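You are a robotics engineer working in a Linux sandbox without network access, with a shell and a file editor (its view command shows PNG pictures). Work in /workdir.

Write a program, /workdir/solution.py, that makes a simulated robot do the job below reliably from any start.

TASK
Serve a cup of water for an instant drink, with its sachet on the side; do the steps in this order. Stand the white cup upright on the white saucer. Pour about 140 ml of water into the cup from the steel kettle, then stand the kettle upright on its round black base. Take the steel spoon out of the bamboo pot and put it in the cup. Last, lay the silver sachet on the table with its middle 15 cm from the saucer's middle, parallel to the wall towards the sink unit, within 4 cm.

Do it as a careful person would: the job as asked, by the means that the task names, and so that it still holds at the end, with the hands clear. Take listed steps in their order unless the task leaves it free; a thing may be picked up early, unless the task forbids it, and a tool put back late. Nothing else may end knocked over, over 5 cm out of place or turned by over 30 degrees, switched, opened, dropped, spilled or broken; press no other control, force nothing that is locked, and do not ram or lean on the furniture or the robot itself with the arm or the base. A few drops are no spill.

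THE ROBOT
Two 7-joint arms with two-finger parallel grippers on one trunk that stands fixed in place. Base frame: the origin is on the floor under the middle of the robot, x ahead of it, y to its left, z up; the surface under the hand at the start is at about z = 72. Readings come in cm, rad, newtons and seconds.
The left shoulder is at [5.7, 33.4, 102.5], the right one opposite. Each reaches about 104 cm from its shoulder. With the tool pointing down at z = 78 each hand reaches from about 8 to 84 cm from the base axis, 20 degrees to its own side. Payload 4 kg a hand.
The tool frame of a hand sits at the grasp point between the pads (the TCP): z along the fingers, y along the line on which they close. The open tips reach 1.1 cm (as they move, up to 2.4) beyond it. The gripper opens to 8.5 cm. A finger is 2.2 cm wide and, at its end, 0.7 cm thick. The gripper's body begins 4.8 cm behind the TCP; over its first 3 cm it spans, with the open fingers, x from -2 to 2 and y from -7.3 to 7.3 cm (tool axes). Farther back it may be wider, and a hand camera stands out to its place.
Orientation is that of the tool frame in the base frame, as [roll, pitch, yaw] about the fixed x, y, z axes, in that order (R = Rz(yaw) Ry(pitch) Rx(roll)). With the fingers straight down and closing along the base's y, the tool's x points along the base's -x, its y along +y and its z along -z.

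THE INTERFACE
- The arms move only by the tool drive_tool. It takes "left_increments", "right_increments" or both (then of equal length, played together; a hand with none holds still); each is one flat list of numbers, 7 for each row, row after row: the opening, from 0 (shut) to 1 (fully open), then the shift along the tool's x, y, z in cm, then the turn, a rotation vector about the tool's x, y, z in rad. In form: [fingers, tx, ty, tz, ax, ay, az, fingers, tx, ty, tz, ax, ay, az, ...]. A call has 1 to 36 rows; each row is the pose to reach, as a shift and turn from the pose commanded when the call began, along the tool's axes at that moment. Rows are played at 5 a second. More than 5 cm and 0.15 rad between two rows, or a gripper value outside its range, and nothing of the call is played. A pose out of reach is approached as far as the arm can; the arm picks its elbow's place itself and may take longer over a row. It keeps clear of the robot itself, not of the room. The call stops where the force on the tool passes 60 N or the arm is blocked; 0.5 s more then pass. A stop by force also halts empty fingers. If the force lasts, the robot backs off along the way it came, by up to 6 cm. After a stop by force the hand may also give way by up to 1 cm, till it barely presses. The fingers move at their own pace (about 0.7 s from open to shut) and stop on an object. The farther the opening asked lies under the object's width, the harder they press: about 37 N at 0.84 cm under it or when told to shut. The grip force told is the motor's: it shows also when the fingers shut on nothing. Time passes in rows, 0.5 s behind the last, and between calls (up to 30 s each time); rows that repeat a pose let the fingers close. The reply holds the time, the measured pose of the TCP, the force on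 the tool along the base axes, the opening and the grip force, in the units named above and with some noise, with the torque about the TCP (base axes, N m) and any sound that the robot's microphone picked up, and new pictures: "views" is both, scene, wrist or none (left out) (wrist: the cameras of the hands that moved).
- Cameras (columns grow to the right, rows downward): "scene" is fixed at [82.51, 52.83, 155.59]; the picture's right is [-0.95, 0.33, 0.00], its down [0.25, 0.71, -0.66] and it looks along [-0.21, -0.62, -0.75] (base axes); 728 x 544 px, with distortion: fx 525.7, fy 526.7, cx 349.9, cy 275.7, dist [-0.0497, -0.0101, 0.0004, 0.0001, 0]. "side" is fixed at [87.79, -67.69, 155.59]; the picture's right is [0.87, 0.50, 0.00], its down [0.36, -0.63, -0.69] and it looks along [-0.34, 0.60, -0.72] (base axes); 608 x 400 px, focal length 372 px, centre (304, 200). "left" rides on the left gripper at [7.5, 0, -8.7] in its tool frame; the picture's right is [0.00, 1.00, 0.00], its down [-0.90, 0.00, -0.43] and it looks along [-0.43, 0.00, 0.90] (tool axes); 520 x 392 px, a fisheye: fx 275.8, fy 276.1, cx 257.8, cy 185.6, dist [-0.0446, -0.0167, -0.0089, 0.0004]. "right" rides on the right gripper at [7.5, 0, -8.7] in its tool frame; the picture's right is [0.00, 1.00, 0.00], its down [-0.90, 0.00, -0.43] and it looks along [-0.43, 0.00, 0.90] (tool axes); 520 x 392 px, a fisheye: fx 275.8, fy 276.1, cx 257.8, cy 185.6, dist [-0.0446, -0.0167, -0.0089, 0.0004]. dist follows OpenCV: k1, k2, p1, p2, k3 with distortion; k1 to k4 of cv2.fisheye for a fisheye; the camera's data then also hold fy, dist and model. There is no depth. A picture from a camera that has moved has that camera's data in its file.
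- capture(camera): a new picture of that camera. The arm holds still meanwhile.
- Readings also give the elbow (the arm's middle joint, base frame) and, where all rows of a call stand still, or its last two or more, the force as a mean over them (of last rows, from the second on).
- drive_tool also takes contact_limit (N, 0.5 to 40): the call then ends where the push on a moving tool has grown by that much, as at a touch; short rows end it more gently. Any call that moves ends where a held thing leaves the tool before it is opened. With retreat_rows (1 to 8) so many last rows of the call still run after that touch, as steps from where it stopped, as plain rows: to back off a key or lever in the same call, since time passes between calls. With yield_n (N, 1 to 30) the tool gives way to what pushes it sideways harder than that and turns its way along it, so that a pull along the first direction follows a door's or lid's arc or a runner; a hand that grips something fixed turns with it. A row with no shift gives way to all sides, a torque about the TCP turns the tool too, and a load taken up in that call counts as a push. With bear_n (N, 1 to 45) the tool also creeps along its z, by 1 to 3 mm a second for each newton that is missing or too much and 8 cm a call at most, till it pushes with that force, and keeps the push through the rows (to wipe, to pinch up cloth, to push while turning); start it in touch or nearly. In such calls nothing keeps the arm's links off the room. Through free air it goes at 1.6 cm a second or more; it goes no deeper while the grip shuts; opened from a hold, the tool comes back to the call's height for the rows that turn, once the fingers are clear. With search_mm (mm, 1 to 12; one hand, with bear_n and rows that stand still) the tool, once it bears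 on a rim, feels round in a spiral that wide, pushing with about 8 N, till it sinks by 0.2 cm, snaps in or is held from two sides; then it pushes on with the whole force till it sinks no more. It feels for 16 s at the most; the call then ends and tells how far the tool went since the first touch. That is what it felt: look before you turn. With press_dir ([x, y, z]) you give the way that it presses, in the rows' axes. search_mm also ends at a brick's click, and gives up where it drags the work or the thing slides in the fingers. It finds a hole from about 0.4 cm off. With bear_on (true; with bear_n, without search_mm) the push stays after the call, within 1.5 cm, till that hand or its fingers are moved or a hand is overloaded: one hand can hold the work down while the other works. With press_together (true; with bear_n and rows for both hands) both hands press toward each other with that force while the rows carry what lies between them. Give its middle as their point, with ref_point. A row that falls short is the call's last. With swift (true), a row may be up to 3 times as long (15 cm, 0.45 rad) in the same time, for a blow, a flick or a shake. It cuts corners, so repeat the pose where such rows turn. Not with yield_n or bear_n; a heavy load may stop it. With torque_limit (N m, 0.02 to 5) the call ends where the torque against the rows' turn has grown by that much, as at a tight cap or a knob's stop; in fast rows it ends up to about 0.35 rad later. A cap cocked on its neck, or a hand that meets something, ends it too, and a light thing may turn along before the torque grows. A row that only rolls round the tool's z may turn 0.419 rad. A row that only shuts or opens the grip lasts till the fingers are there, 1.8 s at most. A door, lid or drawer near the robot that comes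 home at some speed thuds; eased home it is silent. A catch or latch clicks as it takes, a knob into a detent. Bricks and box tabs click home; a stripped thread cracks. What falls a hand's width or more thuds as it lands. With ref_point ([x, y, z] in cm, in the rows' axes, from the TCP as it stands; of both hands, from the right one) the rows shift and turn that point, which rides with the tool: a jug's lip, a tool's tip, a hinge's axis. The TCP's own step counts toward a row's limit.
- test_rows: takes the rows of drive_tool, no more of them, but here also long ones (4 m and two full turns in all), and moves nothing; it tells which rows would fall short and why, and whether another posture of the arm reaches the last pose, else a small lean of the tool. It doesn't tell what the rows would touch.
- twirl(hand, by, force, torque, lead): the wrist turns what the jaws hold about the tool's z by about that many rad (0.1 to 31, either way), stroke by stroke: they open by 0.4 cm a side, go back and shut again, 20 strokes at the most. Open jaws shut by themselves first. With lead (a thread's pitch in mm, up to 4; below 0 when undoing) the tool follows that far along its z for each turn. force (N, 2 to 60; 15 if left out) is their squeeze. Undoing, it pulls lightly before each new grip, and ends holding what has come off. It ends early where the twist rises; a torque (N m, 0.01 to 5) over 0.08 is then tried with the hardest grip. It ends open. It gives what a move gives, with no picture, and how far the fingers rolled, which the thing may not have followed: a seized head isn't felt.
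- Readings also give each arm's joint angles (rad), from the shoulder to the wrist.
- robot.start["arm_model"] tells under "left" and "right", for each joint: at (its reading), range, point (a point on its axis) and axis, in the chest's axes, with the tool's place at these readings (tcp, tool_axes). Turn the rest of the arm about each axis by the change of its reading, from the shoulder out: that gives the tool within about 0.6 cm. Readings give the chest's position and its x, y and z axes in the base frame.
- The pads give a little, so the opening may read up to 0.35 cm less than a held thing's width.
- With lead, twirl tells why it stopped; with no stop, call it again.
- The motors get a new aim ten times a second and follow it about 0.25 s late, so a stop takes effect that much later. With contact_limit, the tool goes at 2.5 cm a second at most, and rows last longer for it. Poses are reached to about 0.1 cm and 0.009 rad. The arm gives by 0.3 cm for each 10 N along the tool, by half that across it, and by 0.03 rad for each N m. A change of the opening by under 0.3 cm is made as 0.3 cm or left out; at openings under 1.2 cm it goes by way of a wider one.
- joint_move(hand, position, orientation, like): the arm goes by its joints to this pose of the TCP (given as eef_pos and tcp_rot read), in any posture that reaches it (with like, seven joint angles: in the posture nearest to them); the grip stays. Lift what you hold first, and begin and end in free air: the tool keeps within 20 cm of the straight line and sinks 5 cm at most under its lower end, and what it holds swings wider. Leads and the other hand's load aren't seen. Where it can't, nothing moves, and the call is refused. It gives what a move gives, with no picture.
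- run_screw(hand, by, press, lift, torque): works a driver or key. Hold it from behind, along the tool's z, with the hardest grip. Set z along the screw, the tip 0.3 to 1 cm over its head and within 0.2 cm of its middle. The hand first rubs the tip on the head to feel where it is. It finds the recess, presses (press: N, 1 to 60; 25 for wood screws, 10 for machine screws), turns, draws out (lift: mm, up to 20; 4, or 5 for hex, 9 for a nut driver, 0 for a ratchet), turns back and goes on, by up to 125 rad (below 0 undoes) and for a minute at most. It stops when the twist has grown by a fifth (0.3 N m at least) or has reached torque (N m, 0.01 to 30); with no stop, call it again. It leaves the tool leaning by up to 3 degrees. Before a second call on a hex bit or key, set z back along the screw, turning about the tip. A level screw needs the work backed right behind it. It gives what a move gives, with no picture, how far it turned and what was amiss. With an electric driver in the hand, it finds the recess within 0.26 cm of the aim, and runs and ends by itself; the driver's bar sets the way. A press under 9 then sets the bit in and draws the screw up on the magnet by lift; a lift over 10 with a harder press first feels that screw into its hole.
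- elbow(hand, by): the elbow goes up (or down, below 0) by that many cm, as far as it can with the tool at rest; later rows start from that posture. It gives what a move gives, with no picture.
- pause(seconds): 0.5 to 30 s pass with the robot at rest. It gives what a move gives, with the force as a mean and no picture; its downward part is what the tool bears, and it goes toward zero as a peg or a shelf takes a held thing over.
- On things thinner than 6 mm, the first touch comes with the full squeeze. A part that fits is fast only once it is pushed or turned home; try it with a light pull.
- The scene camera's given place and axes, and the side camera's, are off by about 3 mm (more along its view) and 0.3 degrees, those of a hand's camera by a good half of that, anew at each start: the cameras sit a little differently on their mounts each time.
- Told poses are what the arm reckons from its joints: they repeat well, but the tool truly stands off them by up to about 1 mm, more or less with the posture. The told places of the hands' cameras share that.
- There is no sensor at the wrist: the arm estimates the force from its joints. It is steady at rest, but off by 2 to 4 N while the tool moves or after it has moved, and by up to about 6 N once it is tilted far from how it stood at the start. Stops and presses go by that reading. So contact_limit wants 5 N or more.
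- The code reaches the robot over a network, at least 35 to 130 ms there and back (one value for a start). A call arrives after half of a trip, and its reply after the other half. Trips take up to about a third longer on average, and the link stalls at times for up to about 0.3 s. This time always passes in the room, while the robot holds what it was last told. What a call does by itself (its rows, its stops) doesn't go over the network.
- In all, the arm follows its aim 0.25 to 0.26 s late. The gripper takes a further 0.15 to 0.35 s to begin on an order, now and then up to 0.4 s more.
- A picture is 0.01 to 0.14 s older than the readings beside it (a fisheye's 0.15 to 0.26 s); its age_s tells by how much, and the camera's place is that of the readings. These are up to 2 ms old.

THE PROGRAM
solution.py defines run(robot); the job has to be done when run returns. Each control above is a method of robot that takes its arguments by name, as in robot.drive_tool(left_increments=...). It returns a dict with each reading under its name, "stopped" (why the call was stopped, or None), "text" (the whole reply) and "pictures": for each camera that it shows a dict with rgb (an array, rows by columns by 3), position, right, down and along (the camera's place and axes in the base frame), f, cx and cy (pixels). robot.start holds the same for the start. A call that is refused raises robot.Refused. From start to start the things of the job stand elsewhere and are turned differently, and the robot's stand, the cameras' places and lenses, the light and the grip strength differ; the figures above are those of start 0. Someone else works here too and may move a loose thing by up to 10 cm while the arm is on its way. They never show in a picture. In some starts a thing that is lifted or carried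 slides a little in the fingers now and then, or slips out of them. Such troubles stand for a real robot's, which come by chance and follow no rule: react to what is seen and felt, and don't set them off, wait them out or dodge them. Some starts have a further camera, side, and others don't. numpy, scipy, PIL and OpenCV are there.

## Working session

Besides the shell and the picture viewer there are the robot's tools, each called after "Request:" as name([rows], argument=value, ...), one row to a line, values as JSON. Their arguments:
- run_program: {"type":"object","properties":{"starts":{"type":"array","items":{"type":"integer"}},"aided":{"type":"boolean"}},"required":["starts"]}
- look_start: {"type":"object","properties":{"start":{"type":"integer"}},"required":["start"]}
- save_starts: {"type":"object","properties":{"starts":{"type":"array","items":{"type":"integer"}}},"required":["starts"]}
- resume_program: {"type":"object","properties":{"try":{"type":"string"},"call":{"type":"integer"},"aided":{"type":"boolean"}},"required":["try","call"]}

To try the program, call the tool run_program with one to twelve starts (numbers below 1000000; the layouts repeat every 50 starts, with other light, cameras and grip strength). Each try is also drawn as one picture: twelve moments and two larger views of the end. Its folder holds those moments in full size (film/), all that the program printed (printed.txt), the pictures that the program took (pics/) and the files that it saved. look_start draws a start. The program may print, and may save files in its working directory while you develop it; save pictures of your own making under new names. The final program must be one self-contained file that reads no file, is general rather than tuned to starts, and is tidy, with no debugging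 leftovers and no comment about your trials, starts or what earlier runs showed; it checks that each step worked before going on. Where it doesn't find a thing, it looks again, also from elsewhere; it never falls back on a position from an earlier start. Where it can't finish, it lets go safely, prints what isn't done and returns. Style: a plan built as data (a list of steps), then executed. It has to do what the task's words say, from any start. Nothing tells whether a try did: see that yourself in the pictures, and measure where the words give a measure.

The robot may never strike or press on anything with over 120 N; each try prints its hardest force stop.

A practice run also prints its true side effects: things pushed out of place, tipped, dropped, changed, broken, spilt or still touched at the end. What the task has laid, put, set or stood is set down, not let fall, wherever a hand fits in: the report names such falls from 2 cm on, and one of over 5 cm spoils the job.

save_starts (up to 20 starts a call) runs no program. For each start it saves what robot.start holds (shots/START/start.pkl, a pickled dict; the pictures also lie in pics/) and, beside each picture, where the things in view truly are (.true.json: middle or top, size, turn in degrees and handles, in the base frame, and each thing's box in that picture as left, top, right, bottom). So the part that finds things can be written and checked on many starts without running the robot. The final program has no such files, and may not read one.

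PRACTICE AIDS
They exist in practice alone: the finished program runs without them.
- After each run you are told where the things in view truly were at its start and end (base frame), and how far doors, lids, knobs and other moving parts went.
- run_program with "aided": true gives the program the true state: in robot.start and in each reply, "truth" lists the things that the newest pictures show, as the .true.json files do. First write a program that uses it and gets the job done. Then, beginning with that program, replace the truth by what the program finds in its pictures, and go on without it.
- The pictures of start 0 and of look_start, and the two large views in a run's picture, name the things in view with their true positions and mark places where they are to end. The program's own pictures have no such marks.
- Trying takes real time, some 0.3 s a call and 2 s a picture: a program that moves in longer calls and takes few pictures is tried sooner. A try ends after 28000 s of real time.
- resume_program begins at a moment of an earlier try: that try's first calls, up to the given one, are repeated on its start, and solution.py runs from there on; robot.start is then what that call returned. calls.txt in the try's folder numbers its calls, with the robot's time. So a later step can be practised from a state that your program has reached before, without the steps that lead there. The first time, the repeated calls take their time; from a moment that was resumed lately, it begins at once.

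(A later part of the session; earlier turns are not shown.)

```bash
cd /workdir && sed -n 1,380p src/d_job.py
```

```text
# ---------------------------------------------------------------- the room

# Upright cylinders round each thing: (offset along its x, radius, height). The mug's include the bottles behind it.
SHAPES = {'cup': [(0, 4.9, 6.2), (6.2, 1.4, 5.8)], 'saucer': [(0, 7.5, 1.9)], 'base': [(0, 9.6, 2.0)],
          'kettle': [(0, 8.3, 3), (0, 7.8, 12), (0, 6.8, 22.3), (-7, 1.6, 20.3), (8.5, 1.8, 22.3), (11, 1.8, 22.3),
                     (13.5, 1.7, 19.5)],
          'pot': [(0, 4.3, 10.2)], 'mug': [(0, 4.7, 9.8), (13, 4.5, TALLEST)], 'sachet': [(0, 4.8, 1.3)],
          'leaning spoon': [(5, 2.4, 16)], 'spoon': [(6, 2.8, 1.5), (-6, 2.8, 1.5)],
          'stirring spoon': [(6, 1.5, 8.5), (8.5, 1.5, 10), (11, 1.5, 12)]}


def on_table(place, height=0.0):
    return np.array([place[0], place[1], TABLE + height])


def pose_of(thing):
    return thing.place, turn(thing.heading * UP)


class Room:
    """Where the things are believed to be. Until they are known, the floor lies above the tallest of them."""

    def __init__(self):
        self.things = {}
        self.edge, self.wall, self.floor = 20.0, 90.0, TABLE + TALLEST

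    def posts(self, name):
        place, heading = self.things[name]
        return [(*(place + out * toward(heading))[:2], radius, place[2] + top) for out, radius, top in SHAPES[name]]

    def gap(self, centres, radii, but=()):
        """The least gap from each set of balls to the wall, its shelf and the things not named in but."""
        to_wall = self.wall - centres[..., 0]
        to_shelf = np.maximum(to_wall - SHELF[0], SHELF[1] - centres[..., 2])
        gap = (np.minimum(to_wall, to_shelf) - radii).min(1)
        posts = [post for name in self.things if name not in but for post in self.posts(name)]
        return np.minimum(gap, gap_to(posts, centres, radii)) if posts else gap

    def passage(self, balls, poses, but):
        """What it costs to carry a thing made of these balls through the poses: more the nearer it passes others."""
        fine = [pose for a, b in zip(poses, poses[1:]) for pose in between(a, b, 10)]
        centres = np.array([place + balls[:, :3] @ rot.T for place, rot in fine])
        gap = min(self.gap(centres, balls[:, 3], but).min(), gap_to(STAND, centres, balls[:, 3]).min())
        return 2 * max(0, 3 - gap) ** 2 if gap > -1 else np.inf

    def places(self, step, inset=2):
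        x, y = np.meshgrid(np.arange(self.edge + inset, self.wall - inset, step), np.arange(-55, 60, step))
        return np.c_[x.ravel(), y.ravel(), np.full(x.size, TABLE)]

    def free_places(self, radius, near, but=()):
        """Places in easy reach with about this much room round them, the roomy ones close to near first."""
        places = self.places(5, radius - 2)
        gap = self.gap(places[:, None], np.array([radius]), but)
        cost = np.linalg.norm(places - near, axis=1) + 8 * np.maximum(0, -gap)
        return [places[i] for i in np.argsort(cost) if gap[i] > -4 and places[i, 0] < 73 and abs(places[i, 1]) < 50]

    def hide(self, picture, names):
        """Keep these things from being taken for another one. What lies on the base stays in view."""
        angles = np.arange(12) * 30 * DEG
        for name in names:
            foot = self.things[name].place[2] if 'spoon' not in name else None
            for x, y, radius, top in self.posts(name):
                points = ring(np.array([x, y, 0]), [radius + 0.3], [foot or top - 3, top], angles)
                picture.hide(points.reshape(-1, 3), ['black', 'dark', 'grey'] if name == 'base' else None)


# ---------------------------------------------------------------- holds and views

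def pinch(point, lean, flip, opening, beyond):
    """The tool's pose in a thing's frame when it closes along y on the point, with the fingers' ends beyond it.

    It comes from above with the wrist leant toward x. The camera is on that side, or on the other with flip.
    """
    rot = frame(-UP * np.cos(lean) - toward(0) * np.sin(lean), toward(np.pi * flip))
    return backed((np.array(point, float), rot), fingertip(opening) - beyond)


def above(pose, height=10.0):
    """A pose over this one and a little back along the fingers, so that an outstretched arm can reach it too."""
    return backed(raised(pose, 0.7 * height), 0.3 * height)


def effort(path):
    """What it costs to carry a thing through these poses: a short, low way with little turning is best."""
    return sum(0.04 * np.linalg.norm(b[0] - a[0]) + 0.7 * np.linalg.norm(turn_vector(a[1].T @ b[1]))
               for a, b in zip(path, path[1:]))


def viewing(eye, target, up):
    """The tool's pose when its camera sees the target from eye, clear of the fingers, with up at the picture's top."""
    return compose((eye, frame(target - eye, up) @ turn([0, -0.15, 0])), inverse(CAMERA))


def views_of(target, distance, slants):
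    """Ways to a view of the target, the cheapest from straight above."""
    return [Way(6 * slant, [viewing(target + distance * (UP * np.cos(slant) + toward(side) * np.sin(slant)),
                                    target, up * toward(side))])
            for slant in slants for side in np.arange(0, 360, 30) * DEG for up in (1, -1)]


# The kettle's frame has its origin in the middle of the foot, x toward the handle and z up.
SPOUT, TOE = np.array([-8.3, 0.0, 19.8]), np.array([-8.0, 0.0, 0.0])
KETTLE_MIDDLE, KETTLE_KILOS = np.array([1.5, 0.0, 9.0]), 1.45
SHORT, LIFTING_REACH = 5.0, 84.0
KETTLE_BALLS = np.array([[0, 0, 8.3, 7.9], [0, 0, 15, 7], [-7, 0, 19, 1.8], [10, 0, 19.5, 2.8], [13.5, 0, 14, 2]]
                        + [[*(6.0 * toward(a) + 2.2 * UP), 2.3] for a in np.arange(8) * 45 * DEG])
LANDING_TILT, CARRY_TILT, HANGING, STEEPEST = np.array([7, 15, 53, 86]) * DEG
POUR_HEADINGS = np.arange(130, 271, 10) * DEG
CROOK = np.array([12.15, 0.0, 16.05])
WEDGE, PINCH, HANDLE_WIDTH = 25 * DEG, 97 * DEG, 2.4
ROLLS, ROLL_OPENINGS = np.array([32, 35, 50, 65, 80, 100]) * DEG, [OPEN, 8.0, 6.2, 5.0, 4.2, 3.5]


def kettle_pose(place, heading, tilt=0.0, point=np.zeros(3)):
    """The kettle's pose with this point of it at place, tipped toward its spout by tilt."""
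    rot = turn(heading * UP) @ turn([0, -tilt, 0])
    return place - rot @ point, rot


def handle_hold(roll=WEDGE, opening=OPEN):
    """The tool's pose in the kettle's frame when it comes from the side, one finger's edge at the loop's CROOK.

    At the roll WEDGE the other finger of the wide-open hand is under the handle's lower bend: the weight wedges the
    handle between the two as in a spanner, so no squeeze is needed. At the roll PINCH the pads lie flat on the handle.
    """
    rot = turn([0, -roll, 0]) @ frame([0, -1, 0], toward(0))
    return CROOK + rot @ [-1.1, -opening / 2, 1.9 - fingertip(opening)], rot


def lift_path(kettle):
    """The hand's poses from above the table into the wedged hold, and on until the kettle is in the air."""
    standing, hold = pose_of(kettle), handle_hold()
    loose = np.array([13.4, hold[0][1], 11.6]), handle_hold(45 * DEG)[1]
    tipped = compose(kettle_pose(standing[0] + standing[1] @ TOE, kettle.heading, CARRY_TILT, TOE), hold)
    beside = compose(standing, backed(loose, 6.5))
    return [raised(backed(beside, 3), 14), beside, compose(standing, loose), compose(standing, hold),
            tipped, raised(tipped, 11)]


def landing(spot, glide=0.0):
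    """The way to set the kettle down at the spot, toe first, gliding outward as it sinks, and to leave its handle."""
    toe = compose(pose_of(spot), (TOE, np.eye(3)))[0]
    place, rot = compose(kettle_pose(toe, spot.heading, LANDING_TILT, TOE), handle_hold())
    return Way(0, [(place + [-glide, 0, 11], rot), (place, rot)] + lift_path(spot)[3::-1], spot)


def nudges(base, side):
    """Ways to slide the kettle's foot from this side to the base's middle, cradled by the two open fingertips."""
    ways = []
    for lean, flip in ((65 * DEG, 1), (75 * DEG, 1), (35 * DEG, 0), (45 * DEG, 0)):
        start, home, away = (compose(pose_of(Thing(base, side)), pinch([6.3 + 1.1 * np.cos(lean) + out, 0, 1.9], lean, flip, OPEN, 0))
                             for out in (SHORT + 3, 0, 5))
        ways.append(Way(0, [raised(backed(start, 4), 5), start, home, away, raised(backed(away, 4), 5)], side))
    return ways


def pouring(cup, heading, tilt):
    """The kettle's pose at this tilt, with its spout over the cup and its foot clear of the table."""
    early = np.clip((45 * DEG - tilt) / (30 * DEG), 0, 1)
    spout = on_table(cup + (2.5 + 4 * early) * toward(heading), max(10, SPOUT[2] * np.cos(tilt) + 2.5 + 6 * early))
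    return kettle_pose(spout, heading, tilt, SPOUT)


def pour_path(cup, heading):
    """The hand's poses from the kettle's arrival at the cup to its steepest tilt."""
    wedged, pinched = handle_hold(), handle_hold(PINCH, HANDLE_WIDTH)
    return ([compose(pouring(cup, heading, tilt), wedged) for tilt in (CARRY_TILT, 30 * DEG, HANGING)]
            + [compose(pouring(cup, heading, tilt), pinched) for tilt in (HANGING, STEEPEST)])


# The spoon's frame has its origin under its middle as it lies hollow side up, and x toward the bowl.
SPOON_BALLS = np.array([[x, 0, 0.7, 0.7] for x in (-8, -4, 0)] + [[6, 0, 0.7, 2]])
SPOON_IN_POT = np.array([1.1, 0, 8.27]), frame([0.848, 0, -0.53], UP)
SPOON_LYING = np.array([0, 0, -0.6]), turn([0, -6 * DEG, 0])  # with the handle's end down on the table
SPOON_IN_CUP = np.array([4.7, 0, 6.4]), frame([-0.574, 0, 0.819], -toward(0))
CUP_BALLS = np.array([[0, 0, 4, 4.8], [6, 0, 4.5, 1.5]])
SACHET_BALLS = np.array([[0, 0, 0.5, 0.5]] + [[x, y, 0.5, 0.5] for x in (-3, 3) for y in (-3.8, 3.8)])
SACHET_WIDTH, SACHET_CORE, DRAG_OPENING = 6.5, 5.4, 1.8  # its soft seams give way as far as the core
LEANS = [(lean * DEG, flip) for lean, flip in ((0, 0), (11, 0), (22, 0), (33, 0), (0, 1), (11, 1), (22, 1), (36, 1), (50, 1), (62, 1))]
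SAUCER_WELL, BASE_TOP = 0.5, 1.6
CUP_SWING = 0.6  # how far the cup's foot swings toward fingers that pinch its sloping wall


# ---------------------------------------------------------------- the job

WATER = 140  # ml
SACHET_ASIDE = np.array([0.0, -15.0, 0.0])  # along the wall, to the robot's right, where the sink unit is
LOOKOUTS = ([46.0, 22.0, 122.0], [40.0, 12.0, 124.0], [54.0, 30.0, 120.0])


class Job:
    """The actions that the job is made of, and the checks that they worked."""

    def __init__(self, robot):
        self.room, readings = Room(), dict(robot.start)
        self.things = self.room.things
        self.left, self.right = (Hand(robot, name, readings, self.room) for name in ('left', 'right'))
        self.left.other, self.right.other = self.right, self.left
        self.hold = None  # the right hand's pose in the kettle's frame, while it bears the kettle
        self.stood = self.beside_base = None  # where the kettle was last lifted, and where it last stood on the table
        self.doubted = {look: [] for look in LOOKS}

    def use(self, hand):
        """The hand, once the other one is out of its way."""
        hand.other.go_home()
        return hand

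    def let_go(self):
        if self.hold:
            self.set_kettle_down(landing(self.stood))
        self.left.let_go()
        self.right.let_go()

    def withdraw(self):
        self.left.go_home()
        self.right.go_home()

    # finding things

    def overview(self, eye):
        """Pictures of the near and the far part of the table from each hand; eye is where the left camera goes."""
        pictures = []
        for hand, side in ((self.left, 1), (self.right, -1)):
            place = np.multiply(eye, [1, side, 1])
            self.use(hand).asked = OPEN
            for slant in (0.1, 0.6):
                hand.begin([Way(0, [viewing(place, place - UP + np.tan(slant) * toward(0), -toward(0))])])
                pictures.append(hand.look())
        return pictures

    def seek(self, pictures, name):
        for picture in pictures:
            self.room.hide(picture, [other for other in self.things if other != name])
        thing, score = search(pictures, name, self.room.places(1.3))
        if score > 0.45:
            self.things[name] = thing

    def sight(self, picture, name, reach=12, least=0.55):
        """Find the thing near where it is believed to be. Returns how far off that was, or infinity."""
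        place = self.things[name].place
        self.room.hide(picture, [other for other, thing in self.things.items() if apart(thing.place, place) > 6])
        thing, score = search([picture], name, place + spread(np.arange(-reach, reach + 0.1, min(1, reach / 2)), [0])[0])
        if score < least:
            return np.inf
        self.things[name] = thing
        return apart(thing.place, place)

    def close_up(self, hand, name, **doubt):
        """Look at the thing from close above, and if need be from aside. True once it is seen where it should be."""
        for slants in ((0, 0.25, 0.5, 0.75), (0.35, 0.6, 0.85)):
            self.use(hand).asked = OPEN
            hand.begin(views_of(self.things[name].place + min(21, max(top for *_, top in SHAPES[name])) * UP, 24, slants))
            if self.sight(hand.look(), name, **doubt) < 3:
                return True
        return False

    def measure(self, hand, name):
        """The thing as it stands now. If it isn't where it was, look over the table again, from other places."""
        for eye in (None, *LOOKOUTS[1:]):
            if eye:
                self.seek(self.overview(eye), name)
            if name in self.things and self.close_up(hand, name):
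                return self.things[name]
        raise Trouble(f'the {name} is not to be found')

    def confirm(self, hand, name, look=None, least=0.5):
        """A last look before the grip, unless it cast doubt on this very place and the thing was found there again."""
        place, heading = self.things[name]
        if any(apart(place, doubted) < 0.8 for doubted in self.doubted[look or name]):
            return
        shifts, angles = spread(np.linspace(-0.6, 0.6, 5), [heading])
        if hand.look().match(LOOKS[look or name], place + shifts, angles, 0.6).max() < least:
            self.doubted[look or name].append(place)
            raise Trouble(f'the {name} seems to have moved')

    def survey(self):
        pictures = self.overview(LOOKOUTS[0])
        self.room.edge, self.room.wall = table_span(pictures)
        for name in ('mug', 'saucer', 'cup', 'kettle', 'base', 'pot', 'sachet'):
            self.seek(pictures, name)
        self.measure(self.right, 'kettle')
        self.room.floor = TABLE
        for name in ('saucer', 'cup', 'base', 'sachet'):
            if name not in self.things:
                self.measure(self.right if name == 'base' else self.left, name)
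        self.room.wall = max(self.room.wall, self.things['base'].place[0] + 9.5)
        self.spoon_is_in_pot()

    def all_is_found(self):
        return all(name in self.things for name in ('saucer', 'cup', 'kettle', 'base', 'pot', 'leaning spoon', 'sachet'))

    # the cup

    def find_rim(self, picture):
        """Place the cup by its rim, which shows against the saucer too; False if that isn't in the picture."""
        place, heading = self.things['cup']
        rim, score = search([picture], 'rim', place + spread(np.arange(-4, 4.1, 0.25), [0])[0])
        if score < 0.27:
            return False
        self.things['cup'] = Thing(rim.place, heading)
        return True

    def looks_into_cup(self):
        """Pictures that show the cup's rim, from one slant after the other."""
        for slant in (0.72, 0.5, 0.85):
            self.use(self.left).asked = OPEN
            self.left.begin(views_of(self.things['cup'].place + 4 * UP, 24, [slant]))
            picture = self.left.look()
            if self.find_rim(picture):
                yield picture

    def cup_is_at_saucer(self):
        """Look at the saucer, and at the cup if that was put there."""
        saucer = self.measure(self.left, 'saucer')
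        return (apart(self.things['cup'].place, saucer.place) < 5
                and (self.find_rim(self.left.look()) or any(self.looks_into_cup())))

    def cup_to_saucer(self):
        hand = self.left
        if not self.cup_is_at_saucer():
            self.things['cup'] = Thing(on_table(self.things['cup'].place), self.things['cup'].heading)
            self.measure(hand, 'cup')
        cup, saucer, ways = self.things['cup'], self.things['saucer'], []
        for lift in (3, 18):
            there = pose_of(Thing(on_table(saucer.place, SAUCER_WELL), cup.heading))
            path = [pose_of(cup), raised(pose_of(cup), lift), raised(there, lift), raised(there, 6), there]
            cost = 0.1 * lift + self.room.passage(CUP_BALLS, path, ['cup', 'saucer'])
            for side, flip in product(np.arange(70, 291, 27.5) * DEG, (0, 1)):
                hold = compose(pose_of(Thing(np.zeros(3), side + np.pi / 2)), pinch([0, -4.45, 6], 0, flip, 0.7, 2.1))
                poses = [compose(pose, hold) for pose in [raised(path[0], 12)] + path]
                ways.append(Way(cost, poses, toward(cup.heading + side)))
        way = hand.begin(ways, near=['cup', 'saucer'], opening=3.5)
        _, take, high, over, lookout, put = way.poses
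        hand.follow([raised(take, 4)], 2, opening=3.5)
        hand.enclose(take)
        self.confirm(hand, 'cup', 'inside of the cup', least=0.3)
        hand.squeeze(0, 0.3, 1.4)
        hand.follow([high, over, lookout], 2.5)
        self.things['cup'] = Thing(on_table(saucer.place, SAUCER_WELL), cup.heading)
        if not 1.5 < self.sight(hand.look(), 'saucer', least=0.35) < np.inf:
            self.things['saucer'] = saucer
        put = put[0] + self.things['saucer'].place - saucer.place - CUP_SWING * way.label, put[1]
        hand.follow([raised(put, 3), raised(put, 1.8)], 2)
        hand.feel(raised(put, -1), 0.3)
        hand.release(3)
        self.things['cup'] = Thing(on_table(self.things['saucer'].place, SAUCER_WELL), cup.heading)
        hand.follow([raised(hand.aim, 3), raised(hand.aim, 12)], 2)

    def cup_is_on_saucer(self):
        return self.cup_is_at_saucer() and apart(self.things['cup'].place, self.things['saucer'].place) < 1.3

    # the kettle

    def turn_kettle(self):
        """Turn the kettle where it stands, by the top of its handle, until the right hand can take it from the side."""
        hand = self.use(self.right)
        place, now = self.measure(hand, 'kettle')
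        pivot = place - 1.5 * toward(now)

        def turned(by):
            return Thing(pivot + 1.5 * toward(now + by), now + by)

        goals = list(np.arange(120, 241, 10) * DEG) + [now] * int(abs(wrap(now - np.pi)) < 65 * DEG)
        ways = [Way(1.2 * abs(wrap(goal - 185 * DEG)) + 1.5 * (goal != now) + 0.3 * abs(wrap(goal - now)),
                    lift_path(turned(wrap(goal - now))) + pour_path(self.things['cup'].place, heading), wrap(goal - now))
                for goal in goals for heading in POUR_HEADINGS[1::2]]
        ranked = hand.rank(ways, taken='kettle')
        if not ranked:
            raise Trouble('the kettle is out of reach')
        if not ranked[0][1].label:
            return
        ways = []
        for order, by in enumerate(list(dict.fromkeys(way.label for _, way, _ in ranked if way.label))[:3]):
            for lean in np.array([-20, -10, 0, 12]) * DEG:
                for flip in (0, 1):
                    hold = pinch([10.3, 0, 19.7], lean, flip, 3.3, 2.2)
                    arc = [compose(pose_of(turned(part)), hold) for part in np.linspace(0, by, 13)]
                    ways.append(Way(order + abs(lean), [backed(arc[0], 11)] + arc + [backed(arc[-1], 11)], by))
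        way = hand.begin(ways, taken='kettle')
        hand.follow([backed(way.poses[1], 6)])
```

```bash
cd /workdir && sed -n 381,740p src/d_job.py; cat dev/hook.py
```

```text
        self.confirm(hand, 'kettle', 'switch')
        hand.follow([backed(way.poses[1], 4)], opening=6.5)
        hand.enclose(way.poses[1])
        hand.squeeze(0, 2.4, 4)
        hand.follow(way.poses[2:-1], 2, 0.08)
        hand.release(6.5)
        hand.follow(way.poses[-1:])
        self.things['kettle'] = turned(way.label)

    def bear(self, rows):
        """Play rows with the kettle in the hand. It rests loosely there, which the robot may take for a loss."""
        while rows:
            stopped = self.right.drive(rows[:36])
            if stopped and 'left the tool' not in stopped:
                raise Trouble(f'right hand: {stopped}')
            row = int(stopped.split('row ')[1].split()[0]) if stopped else 36
            rows = rows[min(row, max(1, len(rows) - 1)) if stopped else 36:]

    def carry(self, poses, shift, angle):
        """Move the kettle through its poses in the present hold."""
        self.bear(self.right.rows([compose(pose, self.hold) for pose in poses], shift, angle))

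    def change_hold(self, kettle, to_pinch):
        """Roll the hand about the finger that the balanced kettle hangs on, from the wedge to the pinch or back."""
        rolls = np.linspace(WEDGE, PINCH, 22)
        openings = np.interp(rolls, ROLLS, ROLL_OPENINGS)
        holds = [(handle_hold(roll, opening), opening) for roll, opening in zip(rolls, openings)]
        holds += [(handle_hold(PINCH, max(opening, HANDLE_WIDTH)), opening) for opening in (3.2, 2.8, 2.4, 2, 1.6, 1.2, 0)]
        holds = holds if to_pinch else holds[::-1]
        self.bear([(compose(kettle, hold), opening) for hold, opening in holds])
        self.hold = holds[-1][0]

    def lift_kettle(self, onward, burden=None):
        """Wedge the handle and lift the kettle, in a posture from which the arm can follow one of the ways onward."""
        hand = self.right
        self.stood = self.measure(hand, 'kettle')
        ways = [Way(way.cost, lift_path(self.stood) + way.poses) for way in onward]
        beside, inside, seated, tipped, lifted = hand.begin(ways, burden=burden, near=['base'], taken='kettle').poses[1:6]
        hand.enclose(beside)
        hand.enclose(inside)
        self.confirm(hand, 'kettle', 'handle')
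        unloaded, self.hold = hand.read('force')[2], handle_hold()
        self.bear(hand.rows([seated], 1, 0.04))
        self.bear(hand.rows([tipped], 0.7, 0.03))
        self.bear(hand.rows([lifted], 1.5, 0.03))
        del self.things['kettle']
        if unloaded - hand.read('force')[2] < 5:
            raise Trouble('the kettle did not come up with the hand')

    def set_kettle_down(self, way):
        hand = self.right
        over, tipped, seated, inside, beside, clear = way.poses
        self.bear(hand.rows([over], 2.5, 0.06))
        self.bear(hand.rows([tipped], 1.2, 0.03))
        self.bear(hand.rows([seated], 0.7, 0.03))
        self.things['kettle'], self.hold = way.label, None
        self.bear(hand.rows([inside, beside], 1, 0.04))
        hand.follow([clear])

    def watch_cup(self, heading):
        """Bring the left camera to where it sees into the cup, beside the kettle."""
        cup, to_kettle = self.things['cup'].place, inverse(self.hold)
        self.right.load = np.c_[KETTLE_BALLS[:, :3] @ to_kettle[1].T + to_kettle[0], KETTLE_BALLS[:, 3]]
        try:
            self.left.begin([Way(abs(abs(side) - 110 * DEG), [viewing(cup + 16 * toward(heading + side) + 22 * UP, cup + 4 * UP, UP)])
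                             for side in np.r_[-170:-69:20, 70:171:20] * DEG])
        finally:
            self.right.load = np.zeros((0, 4))

    def fill(self, tilt_to):
        """Tip the kettle little by little until the camera sees enough water in the cup."""
        aimed_at, picture = self.things['cup'].place, self.left.look()
        if not self.find_rim(picture) or apart(self.things['cup'].place, aimed_at) > 1.5:
            raise Trouble('the cup is not under the spout')
        cup = self.things['cup'].place
        tilt, water = HANGING, water_in(picture, cup)
        while water < WATER - 15 and tilt < STEEPEST:
            tilt += DEG * (0.35 if water else 0.8)
            tilt_to(tilt)
            water = max(water, water_in(self.left.look(), cup))

    def pour(self):
        hand, cup = self.right, self.things['cup'].place
        self.lift_kettle([Way(0, pour_path(cup, heading)) for heading in POUR_HEADINGS[1::2]])
        tilts, lifted = [CARRY_TILT, 30 * DEG, 45 * DEG, HANGING], compose(hand.aim, inverse(self.hold))
        ways = [Way(0.5 * abs(heading - 200 * DEG) + self.room.passage(
                    KETTLE_BALLS, [lifted] + [pouring(cup, heading, tilt) for tilt in tilts + [STEEPEST]],
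                    ['cup', 'saucer', 'sachet']), pour_path(cup, heading), heading) for heading in POUR_HEADINGS]
        heading = hand.choose(ways, near=['cup', 'saucer']).label

        def tilt_to(*angles, pace=0.04):
            self.carry([pouring(cup, heading, angle) for angle in angles], 2, pace)

        tilt_to(*tilts[:2], pace=0.06)
        self.watch_cup(heading)
        tilt_to(*tilts[2:])
        self.change_hold(pouring(cup, heading, HANGING), True)
        try:
            self.fill(tilt_to)
        finally:
            tilt_to(HANGING)
            self.change_hold(pouring(cup, heading, HANGING), False)
            tilt_to(*tilts[2::-1], pace=0.05)
            self.left.go_home()
        self.set_kettle_down(landing(self.stood))

    def cup_is_filled(self):
        return any(water_in(picture, self.things['cup'].place) > WATER - 25 for picture in self.looks_into_cup())

    def move_kettle(self, landings):
        to_kettle = inverse(handle_hold())
        burden = -5, np.r_[to_kettle[0] + to_kettle[1] @ KETTLE_MIDDLE, KETTLE_KILOS]  # as its toe comes down

        def with_passage(*before):
            return [way._replace(cost=way.cost + self.room.passage(
                KETTLE_BALLS, [compose(pose, to_kettle) for pose in (*before, *way.poses[:2])],
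                ['kettle', 'base', 'saucer', 'sachet'])) for way in landings]

        self.lift_kettle(with_passage(), burden)
        self.set_kettle_down(self.right.choose(with_passage(self.right.aim), burden=burden, near=['base', 'sachet']))

    def kettle_to_base(self):
        """Set the kettle on the base a little short of its middle: at full stretch the arm couldn't hold it up."""
        hand = self.use(self.right)
        if apart(self.things['kettle'].place, self.things['base'].place) < 12:  # it sits askew, and hides the base
            if apart(self.things['kettle'].place, hand.chain.points[1]) > LIFTING_REACH:
                return
            self.move_kettle([landing(self.beside_base)])
        self.beside_base = self.things['kettle']
        base = on_table(self.measure(hand, 'base').place, BASE_TOP)
        ranked = hand.rank([way for side in np.arange(150, 211, 12) * DEG for way in nudges(base, side)], near=['base'], taken='kettle')
        sides = {way.label: cost for cost, way, _ in ranked[::-1]}
        self.move_kettle([landing(Thing(base + SHORT * toward(side), side - by), 6)._replace(cost=cost)
                          for side, cost in sides.items() for by in np.arange(55, 96, 10) * DEG])

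    def nudge_kettle(self):
        """Slide the kettle on until it drops over the boss in the base's middle."""
        hand, (place, heading), base = self.right, self.things['kettle'], on_table(self.things['base'].place, BASE_TOP)
        ways = [way._replace(cost=20 * abs(by)) for by in np.arange(-60, 61, 15) * DEG
                for way in nudges(base, heading_of(place - base) + by) if abs(wrap(way.label - heading)) > 50 * DEG]
        _, start, home, away, clear = hand.begin(ways, near=['base'], taken='kettle').poses
        hand.follow([start], 1.5)
        hand.feel(home, 0.3, 20)
        self.things['kettle'] = Thing(base, heading)
        hand.follow([away, clear], 1.5)

    def kettle_is_on_base(self):
        return apart(self.measure(self.right, 'kettle').place, self.things['base'].place) < 1.3

    # the spoon

    def spoon_is_in_pot(self):
        self.things['leaning spoon'] = self.measure(self.left, 'pot')
        if not self.close_up(self.left, 'leaning spoon', reach=1.5):
            del self.things['leaning spoon']
        return 'leaning spoon' in self.things

    def spoon_from_pot(self):
        """The spoon stands bowl up. Take it by the bowl and lay it flat, so that it can be taken by the handle."""
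        if not self.spoon_is_in_pot():
            return
        hand, ways = self.left, []
        standing = compose(pose_of(self.things['leaning spoon']), SPOON_IN_POT)
        drawn = standing[0] + 11.5 * UP + 2.5 * toward(self.things['leaning spoon'].heading), standing[1]
        places = self.room.free_places(13, self.things['pot'].place + [-14, 18, 0])[:4]
        for (order, place), heading, lift in product(enumerate(places), np.arange(0, 360, 45) * DEG, (8, 16)):
            lying = Thing(place, heading)
            flat = compose(pose_of(lying), SPOON_LYING)
            path = [standing, drawn, raised(flat, lift), flat]
            cost = 0.2 * order + effort(path) + self.room.passage(SPOON_BALLS, path[1:], ['leaning spoon'])
            for lean, flip in ((30 * DEG, 0), (42 * DEG, 0), (45 * DEG, 1), (60 * DEG, 1)):
                poses = [compose(pose, pinch([6, 0, 1.1], lean, flip, 3.6, 0.9)) for pose in path]
                ways.append(Way(cost + lean, [backed(poses[0], 7)] + poses, lying))
        way = hand.begin(ways, near=['pot'], taken='leaning spoon', opening=6.5)
        _, take, out, over, put = way.poses
        hand.follow([backed(take, 3)], opening=6.5)
        hand.enclose(take)
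        hand.squeeze(0, 2.8, 4.2)
        del self.things['leaning spoon']
        hand.follow([out], 2.5)
        hand.follow([over, raised(put, 2.5)], 3.5, 0.14)
        hand.feel(put, 0.3)
        hand.release(5.5)
        self.things['spoon'] = way.label
        hand.follow([raised(hand.aim, 10)])

    def spoon_to_cup(self):
        hand, ways = self.left, []
        self.things.pop('stirring spoon', None)
        self.cup_is_on_saucer()
        cup, lying = self.things['cup'], pose_of(self.measure(hand, 'spoon'))
        for heading, lift in product(cup.heading + np.arange(45, 316, 30) * DEG, (7, 15)):
            resting = compose(pose_of(Thing(cup.place, heading)), SPOON_IN_CUP)
            path = [lying, raised(lying, lift), raised(resting, 9), resting]
            end = cup.place + 11 * toward(heading)
            cost = effort(path) + self.room.passage(SPOON_BALLS, path[1:3], ['spoon']) + sum(
                0.3 * max(0, 20 - apart(end, place)) for place in (self.sachet_place, self.things['sachet'].place))
            for flip in (0, 1):
                poses = [compose(pose, pinch([-2.6, 0, 0], 0, flip, 1, 0)) for pose in path]
                ways.append(Way(cost, [raised(poses[0], 12)] + poses + [above(poses[-1])], heading))
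        way = hand.begin(ways, near=['cup', 'saucer'], taken='spoon', opening=3)
        _, take, high, over, put, clear = way.poses
        hand.follow([raised(take, 7)])
        self.confirm(hand, 'spoon')
        hand.follow([raised(take, 2)], opening=2.6)
        hand.follow([raised(take, 0.8)], 0.6)
        hand.feel(raised(take, -0.4), 0.12, 5)
        hand.squeeze(0, 0.25, 1.8)
        del self.things['spoon']
        hand.follow([high, over, raised(put, 4)], 3.5, 0.14)
        hand.feel(put, 0.4)
        hand.release(2.5)
        self.things['stirring spoon'] = Thing(cup.place, way.label)
        hand.follow([backed(hand.aim, 2), clear], 2)

    def spoon_is_in_cup(self):
        self.things.setdefault('stirring spoon', self.things['cup'])
        if not self.close_up(self.left, 'stirring spoon', reach=1):
            del self.things['stirring spoon']
        return 'stirring spoon' in self.things

    # the sachet

    @property
    def sachet_place(self):
        return on_table(self.things['saucer'].place + SACHET_ASIDE)

    @property
    def sachet_hands(self):
        return [self.right, self.left][::1 if self.things['sachet'].place[1] < 5 else -1]

    def measure_sachet(self):
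        return self.measure(self.sachet_hands[0], 'sachet')

    def ways_to_lay(self, sachet, places):
        """Ways to take the sachet by its long sides and lay it at one of the places."""
        ways = []
        for (order, place), by in product(enumerate(places), np.array([0, -45, 45, -90, 90]) * DEG):
            lying = Thing(place, sachet.heading + by)
            paths = [[pose_of(sachet), raised(pose_of(sachet), lift), raised(pose_of(lying), lift), pose_of(lying)]
                     for lift in (5, 18)]
            costs = [self.room.passage(SACHET_BALLS, path[1:], ['sachet', 'base', 'saucer']) for path in paths]
            cost, path = (costs[0], paths[0]) if costs[0] < costs[1] + 1 else (costs[1] + 1, paths[1])
            for side, (lean, flip) in product((-np.pi / 2, np.pi / 2), LEANS):
                hold = pinch([0, 0, 0.15 + 1.1 * np.sin(lean)], lean, flip, SACHET_WIDTH, 0)
                poses = [compose(pose, compose(pose_of(Thing(np.zeros(3), side)), hold)) for pose in path]
                ways.append(Way(cost + 0.3 * order + 2 * lean,
                                [above(poses[0])] + poses + [above(poses[-1])], lying))
        return ways

    def ways_to_drag(self, sachet, goal):
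        """Ways to draw the sachet toward the goal, with the fingertips on top of it."""
        ways = []
        for heading, length in product(np.arange(90, 271, 20) * DEG, (10, 20)):
            drawn = Thing(sachet.place + length * toward(heading), sachet.heading)
            path = between(pose_of(sachet), pose_of(drawn), 3)
            cost = 0.4 * apart(drawn.place, goal) + 0.3 * self.room.passage(SACHET_BALLS, path, ['sachet', 'base'])
            for side, (lean, flip) in product(np.arange(120, 241, 20) * DEG, LEANS[-4:]):
                touch = pinch([0.8 - 1.1 * np.cos(lean), 0, 1 + 1.1 * np.sin(lean)], lean, flip, DRAG_OPENING, 0)
                first, last = (compose(pose_of(Thing(thing.place, side)), touch) for thing in (sachet, drawn))
                ways.append(Way(cost + lean, [above(first), first, last, above(last)], drawn))
        return ways

    def lay_sachet(self, hand, poses):
        _, take, high, over, put, clear = poses
        hand.follow([raised(take, 2)])
        hand.enclose(take)
        hand.squeeze(SACHET_CORE - 0.2, 4.5, 7.5)
        hand.follow([high, over, raised(put, 1.5)], 2.5)
        hand.feel(put, 0.3)
        hand.release(OPEN)
        hand.follow([clear])

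    def drag_sachet(self, hand, poses):
        _, first, last, clear = poses
        hand.follow([raised(first, 1.6)], 1, opening=DRAG_OPENING)
        hand.feel(raised(first, -0.3), 0.15, 5)
        hand.drive(hand.rows([(hand.aim[0] + last[0] - first[0], last[1])], 0.6, 0.1)[:36],
                   bear_n=6, press_dir=(-UP @ last[1]).tolist())
        hand.aim = hand.pose
        hand.follow([raised(hand.aim, 3), clear])

    def move_sachet(self, places):
        """Lay the sachet at one of the places. If neither hand can take it where it lies, drag it nearer instead."""
        sachet = self.things['sachet']
        for ways, move, room in (
                (self.ways_to_lay(sachet, places), self.lay_sachet, dict(taken='sachet')),
                (self.ways_to_drag(sachet, places[0]), self.drag_sachet,
                 dict(taken='sachet', near=['base'], opening=DRAG_OPENING))):
            for hand in self.sachet_hands:
                if self.use(hand).rank(ways, **room):
                    way = hand.begin(ways, **room)
                    hand.follow([above(way.poses[1], 6)], opening=OPEN)
                    self.confirm(hand, 'sachet')
                    move(hand, way.poses)
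                    self.things['sachet'] = way.label
                    return
        raise Trouble('the sachet is out of reach')

    def clear_base(self):
        """A sachet on or by the base could not be reached once the kettle stands there: move it aside first."""
        if not self.base_is_clear():
            places = self.room.free_places(12, self.things['sachet'].place + [-20, 12, 0], ['sachet'])
            taken = [(self.things['base'].place, 30), (self.sachet_place, 12), (self.things['kettle'].place, 24)]
            self.move_sachet([place for place in places if all(apart(place, at) > room for at, room in taken)][:6:2])

    def base_is_clear(self):
        return apart(self.measure_sachet().place, self.things['base'].place) > 25

    def sachet_to_place(self):
        self.measure_sachet()
        self.move_sachet([self.sachet_place])

    def sachet_is_in_place(self):
        return apart(self.measure_sachet().place, self.sachet_place) < 2


# ---------------------------------------------------------------- the plan

Step = namedtuple('Step', 'aim actions check tries')

PLAN = [
    Step('find the things', [Job.survey], Job.all_is_found, 2),
    Step('make room at the kettle\'s base', [Job.clear_base], Job.base_is_clear, 6),
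    Step('stand the cup on the saucer', [Job.cup_to_saucer], Job.cup_is_on_saucer, 4),
    Step('pour the water into the cup', [Job.turn_kettle, Job.pour], Job.cup_is_filled, 4),
    Step('stand the kettle on its base', [Job.kettle_to_base, Job.nudge_kettle], Job.kettle_is_on_base, 4),
    Step('put the spoon in the cup', [Job.spoon_from_pot, Job.spoon_to_cup], Job.spoon_is_in_cup, 6),
    Step('lay the sachet beside the saucer', [Job.sachet_to_place], Job.sachet_is_in_place, 6),
]


def carry_out(job, step):
    """Try the step until its check passes. After trouble the hands let go, and the next try starts from a new look."""
    for _ in range(step.tries):
        try:
            for action in step.actions:
                action(job)
        except Trouble as trouble:
            print(f'Trouble while trying to {step.aim}: {trouble}.')
            job.let_go()
        try:
            if step.check(job):
                return True
        except Trouble as trouble:
            print(f'Could not check the step "{step.aim}": {trouble}.')
    return False


def run(robot):
    job, left = Job(robot), list(PLAN)
    try:
        while left and carry_out(job, left[0]):
            left.pop(0)
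        job.withdraw()
    except Trouble as trouble:
        print(f'Stopped: {trouble}.')
    print('Not done: ' + '; '.join(step.aim for step in left) + '.' if left else 'The cup is served.')
import pickle, time, traceback
LOG=[]
NAMES={'cup':'cup','saucer':'saucer','kettle':'electric kettle','base':'kettle base','sachet':'drink sachet','pot':'bamboo pot','spoon':'spoon'}
def truth(rep):
    t=rep.get('truth') or []
    if isinstance(t,dict): t=t['things']
    return {a['name']:a for a in t}
def true_thing(T,name):
    a=T.get(NAMES.get(name))
    if a is None: return None
    c=np.array(a.get('centre',a.get('top')),float); h=a['yaw']*DEG
    c=c-{'cup':1.35,'kettle':3.45}.get(name,0)*toward(h)
    c[2]=a['foot_top_z'][0] if name in('cup','kettle') else TABLE
    return Thing(c,h)
def true_kettle(t):
    K=t['electric kettle']
    pts=[(K['centre'],[3.45,0,10.9]),(K['handles'][0],[13.92,0,12.5])]
    if 'kettle lid' in t: pts+=[(t['kettle lid']['centre'],[-0.05,0,20.6]),(t['kettle lid']['pivot'],[6.3,0,20.6])]
    if 'kettle switch' in t: pts+=[(t['kettle switch']['centre'],[10.6,0,21.7])]
    if len(pts)<3: return None
    A=np.array([p[0] for p in pts],float); B=np.array([p[1] for p in pts],float)
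    Rk=Rotation.align_vectors(A-A.mean(0),B-B.mean(0))[0].as_matrix()
    return A.mean(0)-Rk@B.mean(0),Rk
_call=Hand.call
TAG=['']; QUIET=True
def call(self,control,**kw):
    rep=_call(self,control,**kw)
    if control=='capture' and 'pictures' in rep:
        pic=rep['pictures'][kw['camera']]
        LOG.append(dict(tag=TAG[0],cam=kw['camera'],pic=pic,truth=truth(rep),state={k:v for k,v in self.readings.items() if k not in('pictures','arm_model','truth','text')}))
    if 'text' in rep:
        r=self.readings; n=self.name
        open('trace.txt','a').write('%.1f %s %s %s p%s F%s M%s g%.2f/%.0f %s\n'%(r['clock'],TAG[0],n[0],control[:5],r[n+'_eef_pos'],r[n+'_force'],r[n+'_moment'],r[n+'_opening'],r[n+'_gripper_force'],rep['text'].split('chest axes')[-1].split(']]')[-1].replace('\n',' | ')[:300]))
    if rep.get('stopped') and not QUIET: print('   stop',self.name,TAG[0],rep['stopped'][:90])
    return rep
Hand.call=call
def true_sight(T,name):
    if name=='sachet' and 'drink sachet' in T:
        a=true_thing(T,name); return Thing(a.place+0.6*toward(a.heading+np.pi/2),a.heading)
    if name=='spoon' and name in T: return Thing(on_table(T[name]['centre']),T[name]['yaw']*DEG)
    if name=='leaning spoon' and 'spoon' in T: return Thing(on_table(T['spoon']['centre'])-1.7*toward(T['spoon']['yaw']*DEG),T['spoon']['yaw']*DEG)
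    return true_thing(T,name)
class DevJob(Job):
    verbose=True
    def sight(self,picture,name,*a,**k):
        global search
        _s=search; got=[]
        def spy(*x): got.append(_s(*x)); return got[-1]
        search=spy
        try: r=Job0.sight(self,picture,name,*a,**k)
        finally: search=_s
        LOG[-1]['tag']=name; LOG[-1]['things']={k:tuple(v) for k,v in self.things.items()}; t=true_sight(LOG[-1]['truth'],name); b,sc=got[0]
        e=(apart(b.place,t.place),abs(wrap(2*(b.heading-t.heading)))/2/DEG*(name not in ROUND)) if t else (-1,0)
        if sc<k.get('least',0.55)+0.1 or e[0]>0.6 or e[1]>5 or r>1.5: print('  see#%d %s off %.1f sc %.2f err %.1f %.0f'%(len(LOG)-1,name,r,sc,*e))
        return r
    def find_rim(self,picture):
        r=Job0.find_rim(self,picture); LOG[-1]['tag']='rim'; LOG[-1]['things']={k:tuple(v) for k,v in self.things.items()}; t=true_thing(LOG[-1]['truth'],'cup')
        if not r or t and apart(t.place,self.things['cup'].place)>0.4: print('  rim#%d'%(len(LOG)-1),r,t and self.things['cup'].place-t.place)
        return r
    def confirm(self,hand,name,look=None,least=0.5):
        m=Picture.match; got=[]
        def spy(*a): got.append(m(*a)); return got[-1]
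        Picture.match=spy
        try: Job0.confirm(self,hand,name,look,least)
        finally:
            Picture.match=m
            if got:
                LOG[-1]['tag']='held '+name; LOG[-1]['things']={k:tuple(v) for k,v in self.things.items()}; t=true_sight(LOG[-1]['truth'],name)
                e=apart(t.place,self.things[name].place) if t else -1
                if got[0].max()<1.4*least or e>0.6: print('  held#%d %s %.2f err %.1f'%(len(LOG)-1,look or name,got[0].max(),e))
    def cup_is_filled(self):
        r=Job0.cup_is_filled(self); print('  filled',r,WLOG); WLOG.clear(); return r
    def kettle_is_on_base(self):
        r=Job0.kettle_is_on_base(self); T=LOG[-1]['truth']; k=true_kettle(T); print('  on base %.2f'%apart(self.things['kettle'].place,self.things['base'].place),k and ((k[0]-on_table(self.things['base'].place,BASE_TOP)).round(2),'tilt %.1f'%(np.arccos(k[1][2,2])/DEG))); return r
    def fill(self,tilt_to):
        self.note('pinch'); TAG[0]='fill'; Job0.fill(self,tilt_to); TAG[0]='back'; print('  water from %.1f deg:'%(53+0.8*WLOG.count('0')),' '.join(w for w in WLOG if w!='0')); WLOG.clear()
    def note(self,tag):
        if not self.verbose: return
        h=self.right; h.call('capture',camera=h.name); LOG[-1]['tag']=tag; T=LOG[-1]['truth']
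        k=true_kettle(T) if 'electric kettle' in T else None
        if k is None: return
        want=compose(h.aim,inverse(self.hold)); e=turn_vector(want[1].T@k[1])/DEG
        tilt=np.arccos(k[1][2,2])/DEG; d=compose(k,(SPOUT,np.eye(3)))[0]-compose(want,(SPOUT,np.eye(3)))[0]
        print('  %s r%.0f t%.1f y%.0f sp %s g%.1f/%.0f'%(tag,e[0],-e[1],e[2],d.round(1),h.opening,h.read('gripper_force')))
    def set_kettle_down(self,way):
        q=self.right.joints[None]
        for p0,p1 in zip([self.right.aim]+way.poses[:1],way.poses[:2]):
            for p in between(p0,p1,12): q=self.right.chain.approach(q,*p,3)[0]
        k=inverse(handle_hold()); st=self.right.chain.strain(q,np.r_[k[0]+k[1]@KETTLE_MIDDLE,KETTLE_KILOS])[0]
        if way.label.place[2]>73: print('  land d%.0f h%.0f side%.0f c%.1f strain %.1f'%(apart(self.things['base'].place,[5.7,-33.4]),way.label.heading/DEG,heading_of(way.label.place-self.things['base'].place)/DEG%360,way.cost,st),end=' ')
        Job0.set_kettle_down(self,way)
    def juggle(self):
        h=self.left; f=Hand.follow
        def follow(poses,*a,**k):
            if h.taken_at and len(poses)==3:
                for i in range(4):
                    try: f(h,poses[:2],*a,**k); f(h,poses[:1],*a,**k)
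                    except Trouble: print('  lost in round',i,'at',h.pose[0]); raise
                h.look(); t=LOG[-1]['truth'].get('spoon'); print('  held 4 rounds g%.2f/%.0f'%(h.opening,h.read('gripper_force')),t and compose(inverse(h.pose),(np.array(t['centre']),np.eye(3)))[0].round(1))
            f(h,poses,*a,**k)
        h.follow=follow
    def crush(self):
        def lay(hand,poses):
            hand.follow([raised(poses[1],2)]); hand.enclose(poses[1])
            for o in CRUSH:
                hand.grip(7); hand.grip(o); hand.wait(0.5); print('%.1f:%.2f/%.1f'%(o,hand.opening,hand.read('gripper_force')),end=' ')
            hand.grip(OPEN); hand.follow([poses[0]])
        self.lay_sachet=lay; self.move_sachet([self.measure_sachet().place])
    def dump(self):
        hand=self.use(self.left); cup=self.things['cup']; ways=[]
        for side in cup.heading + np.arange(70, 291, 27.5) * DEG:
            for flip in (0,1):
                take=compose(pose_of(Thing(cup.place, side + np.pi / 2)), pinch([0, -4.45, 6], 0, flip, 0.7, 2.1))
                for sg in (1,-1):
                    ways.append(Way(0,[raised(take,12),take,raised(take,18),(take[0]+18*UP,turn(sg*115*DEG*toward(side+np.pi/2))@take[1])]))
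        w=hand.begin(ways,near=['cup','saucer'],opening=3.5).poses
        hand.follow([w[1]],1.5,opening=3.5); hand.grip(0); hand.follow(w[2:],1.5,0.06); hand.wait(3)
CRUSH=(5.2,0)
Job0=Job; WLOG=[]; _water_in=water_in
def water_in(*a):
    w=_water_in(*a); WLOG.append('%.0f'%w); return w
_run=run
def dev_run(robot,steps,cls=DevJob):
    """steps: digits = plan steps, words = methods"""
    job=cls(robot); ok=True
    try:
        for s in steps:
            TAG[0]=s
            if s.isdigit():
                st=PLAN[int(s)]; st=st._replace(actions=[getattr(cls,a.__name__) for a in st.actions],check=getattr(cls,st.check.__name__))
                if not carry_out(job,st): raise Trouble('step failed')
                continue
            r=getattr(job,s)()
            if r is not None and not r: print(s,r)
    except Trouble as e: print('TROUBLE in',s,e); ok=False
    except Exception: traceback.print_exc(file=__import__('sys').stdout); ok=False
    if LOG: pickle.dump(LOG,open('log.pkl','wb'))
    return job,ok
```

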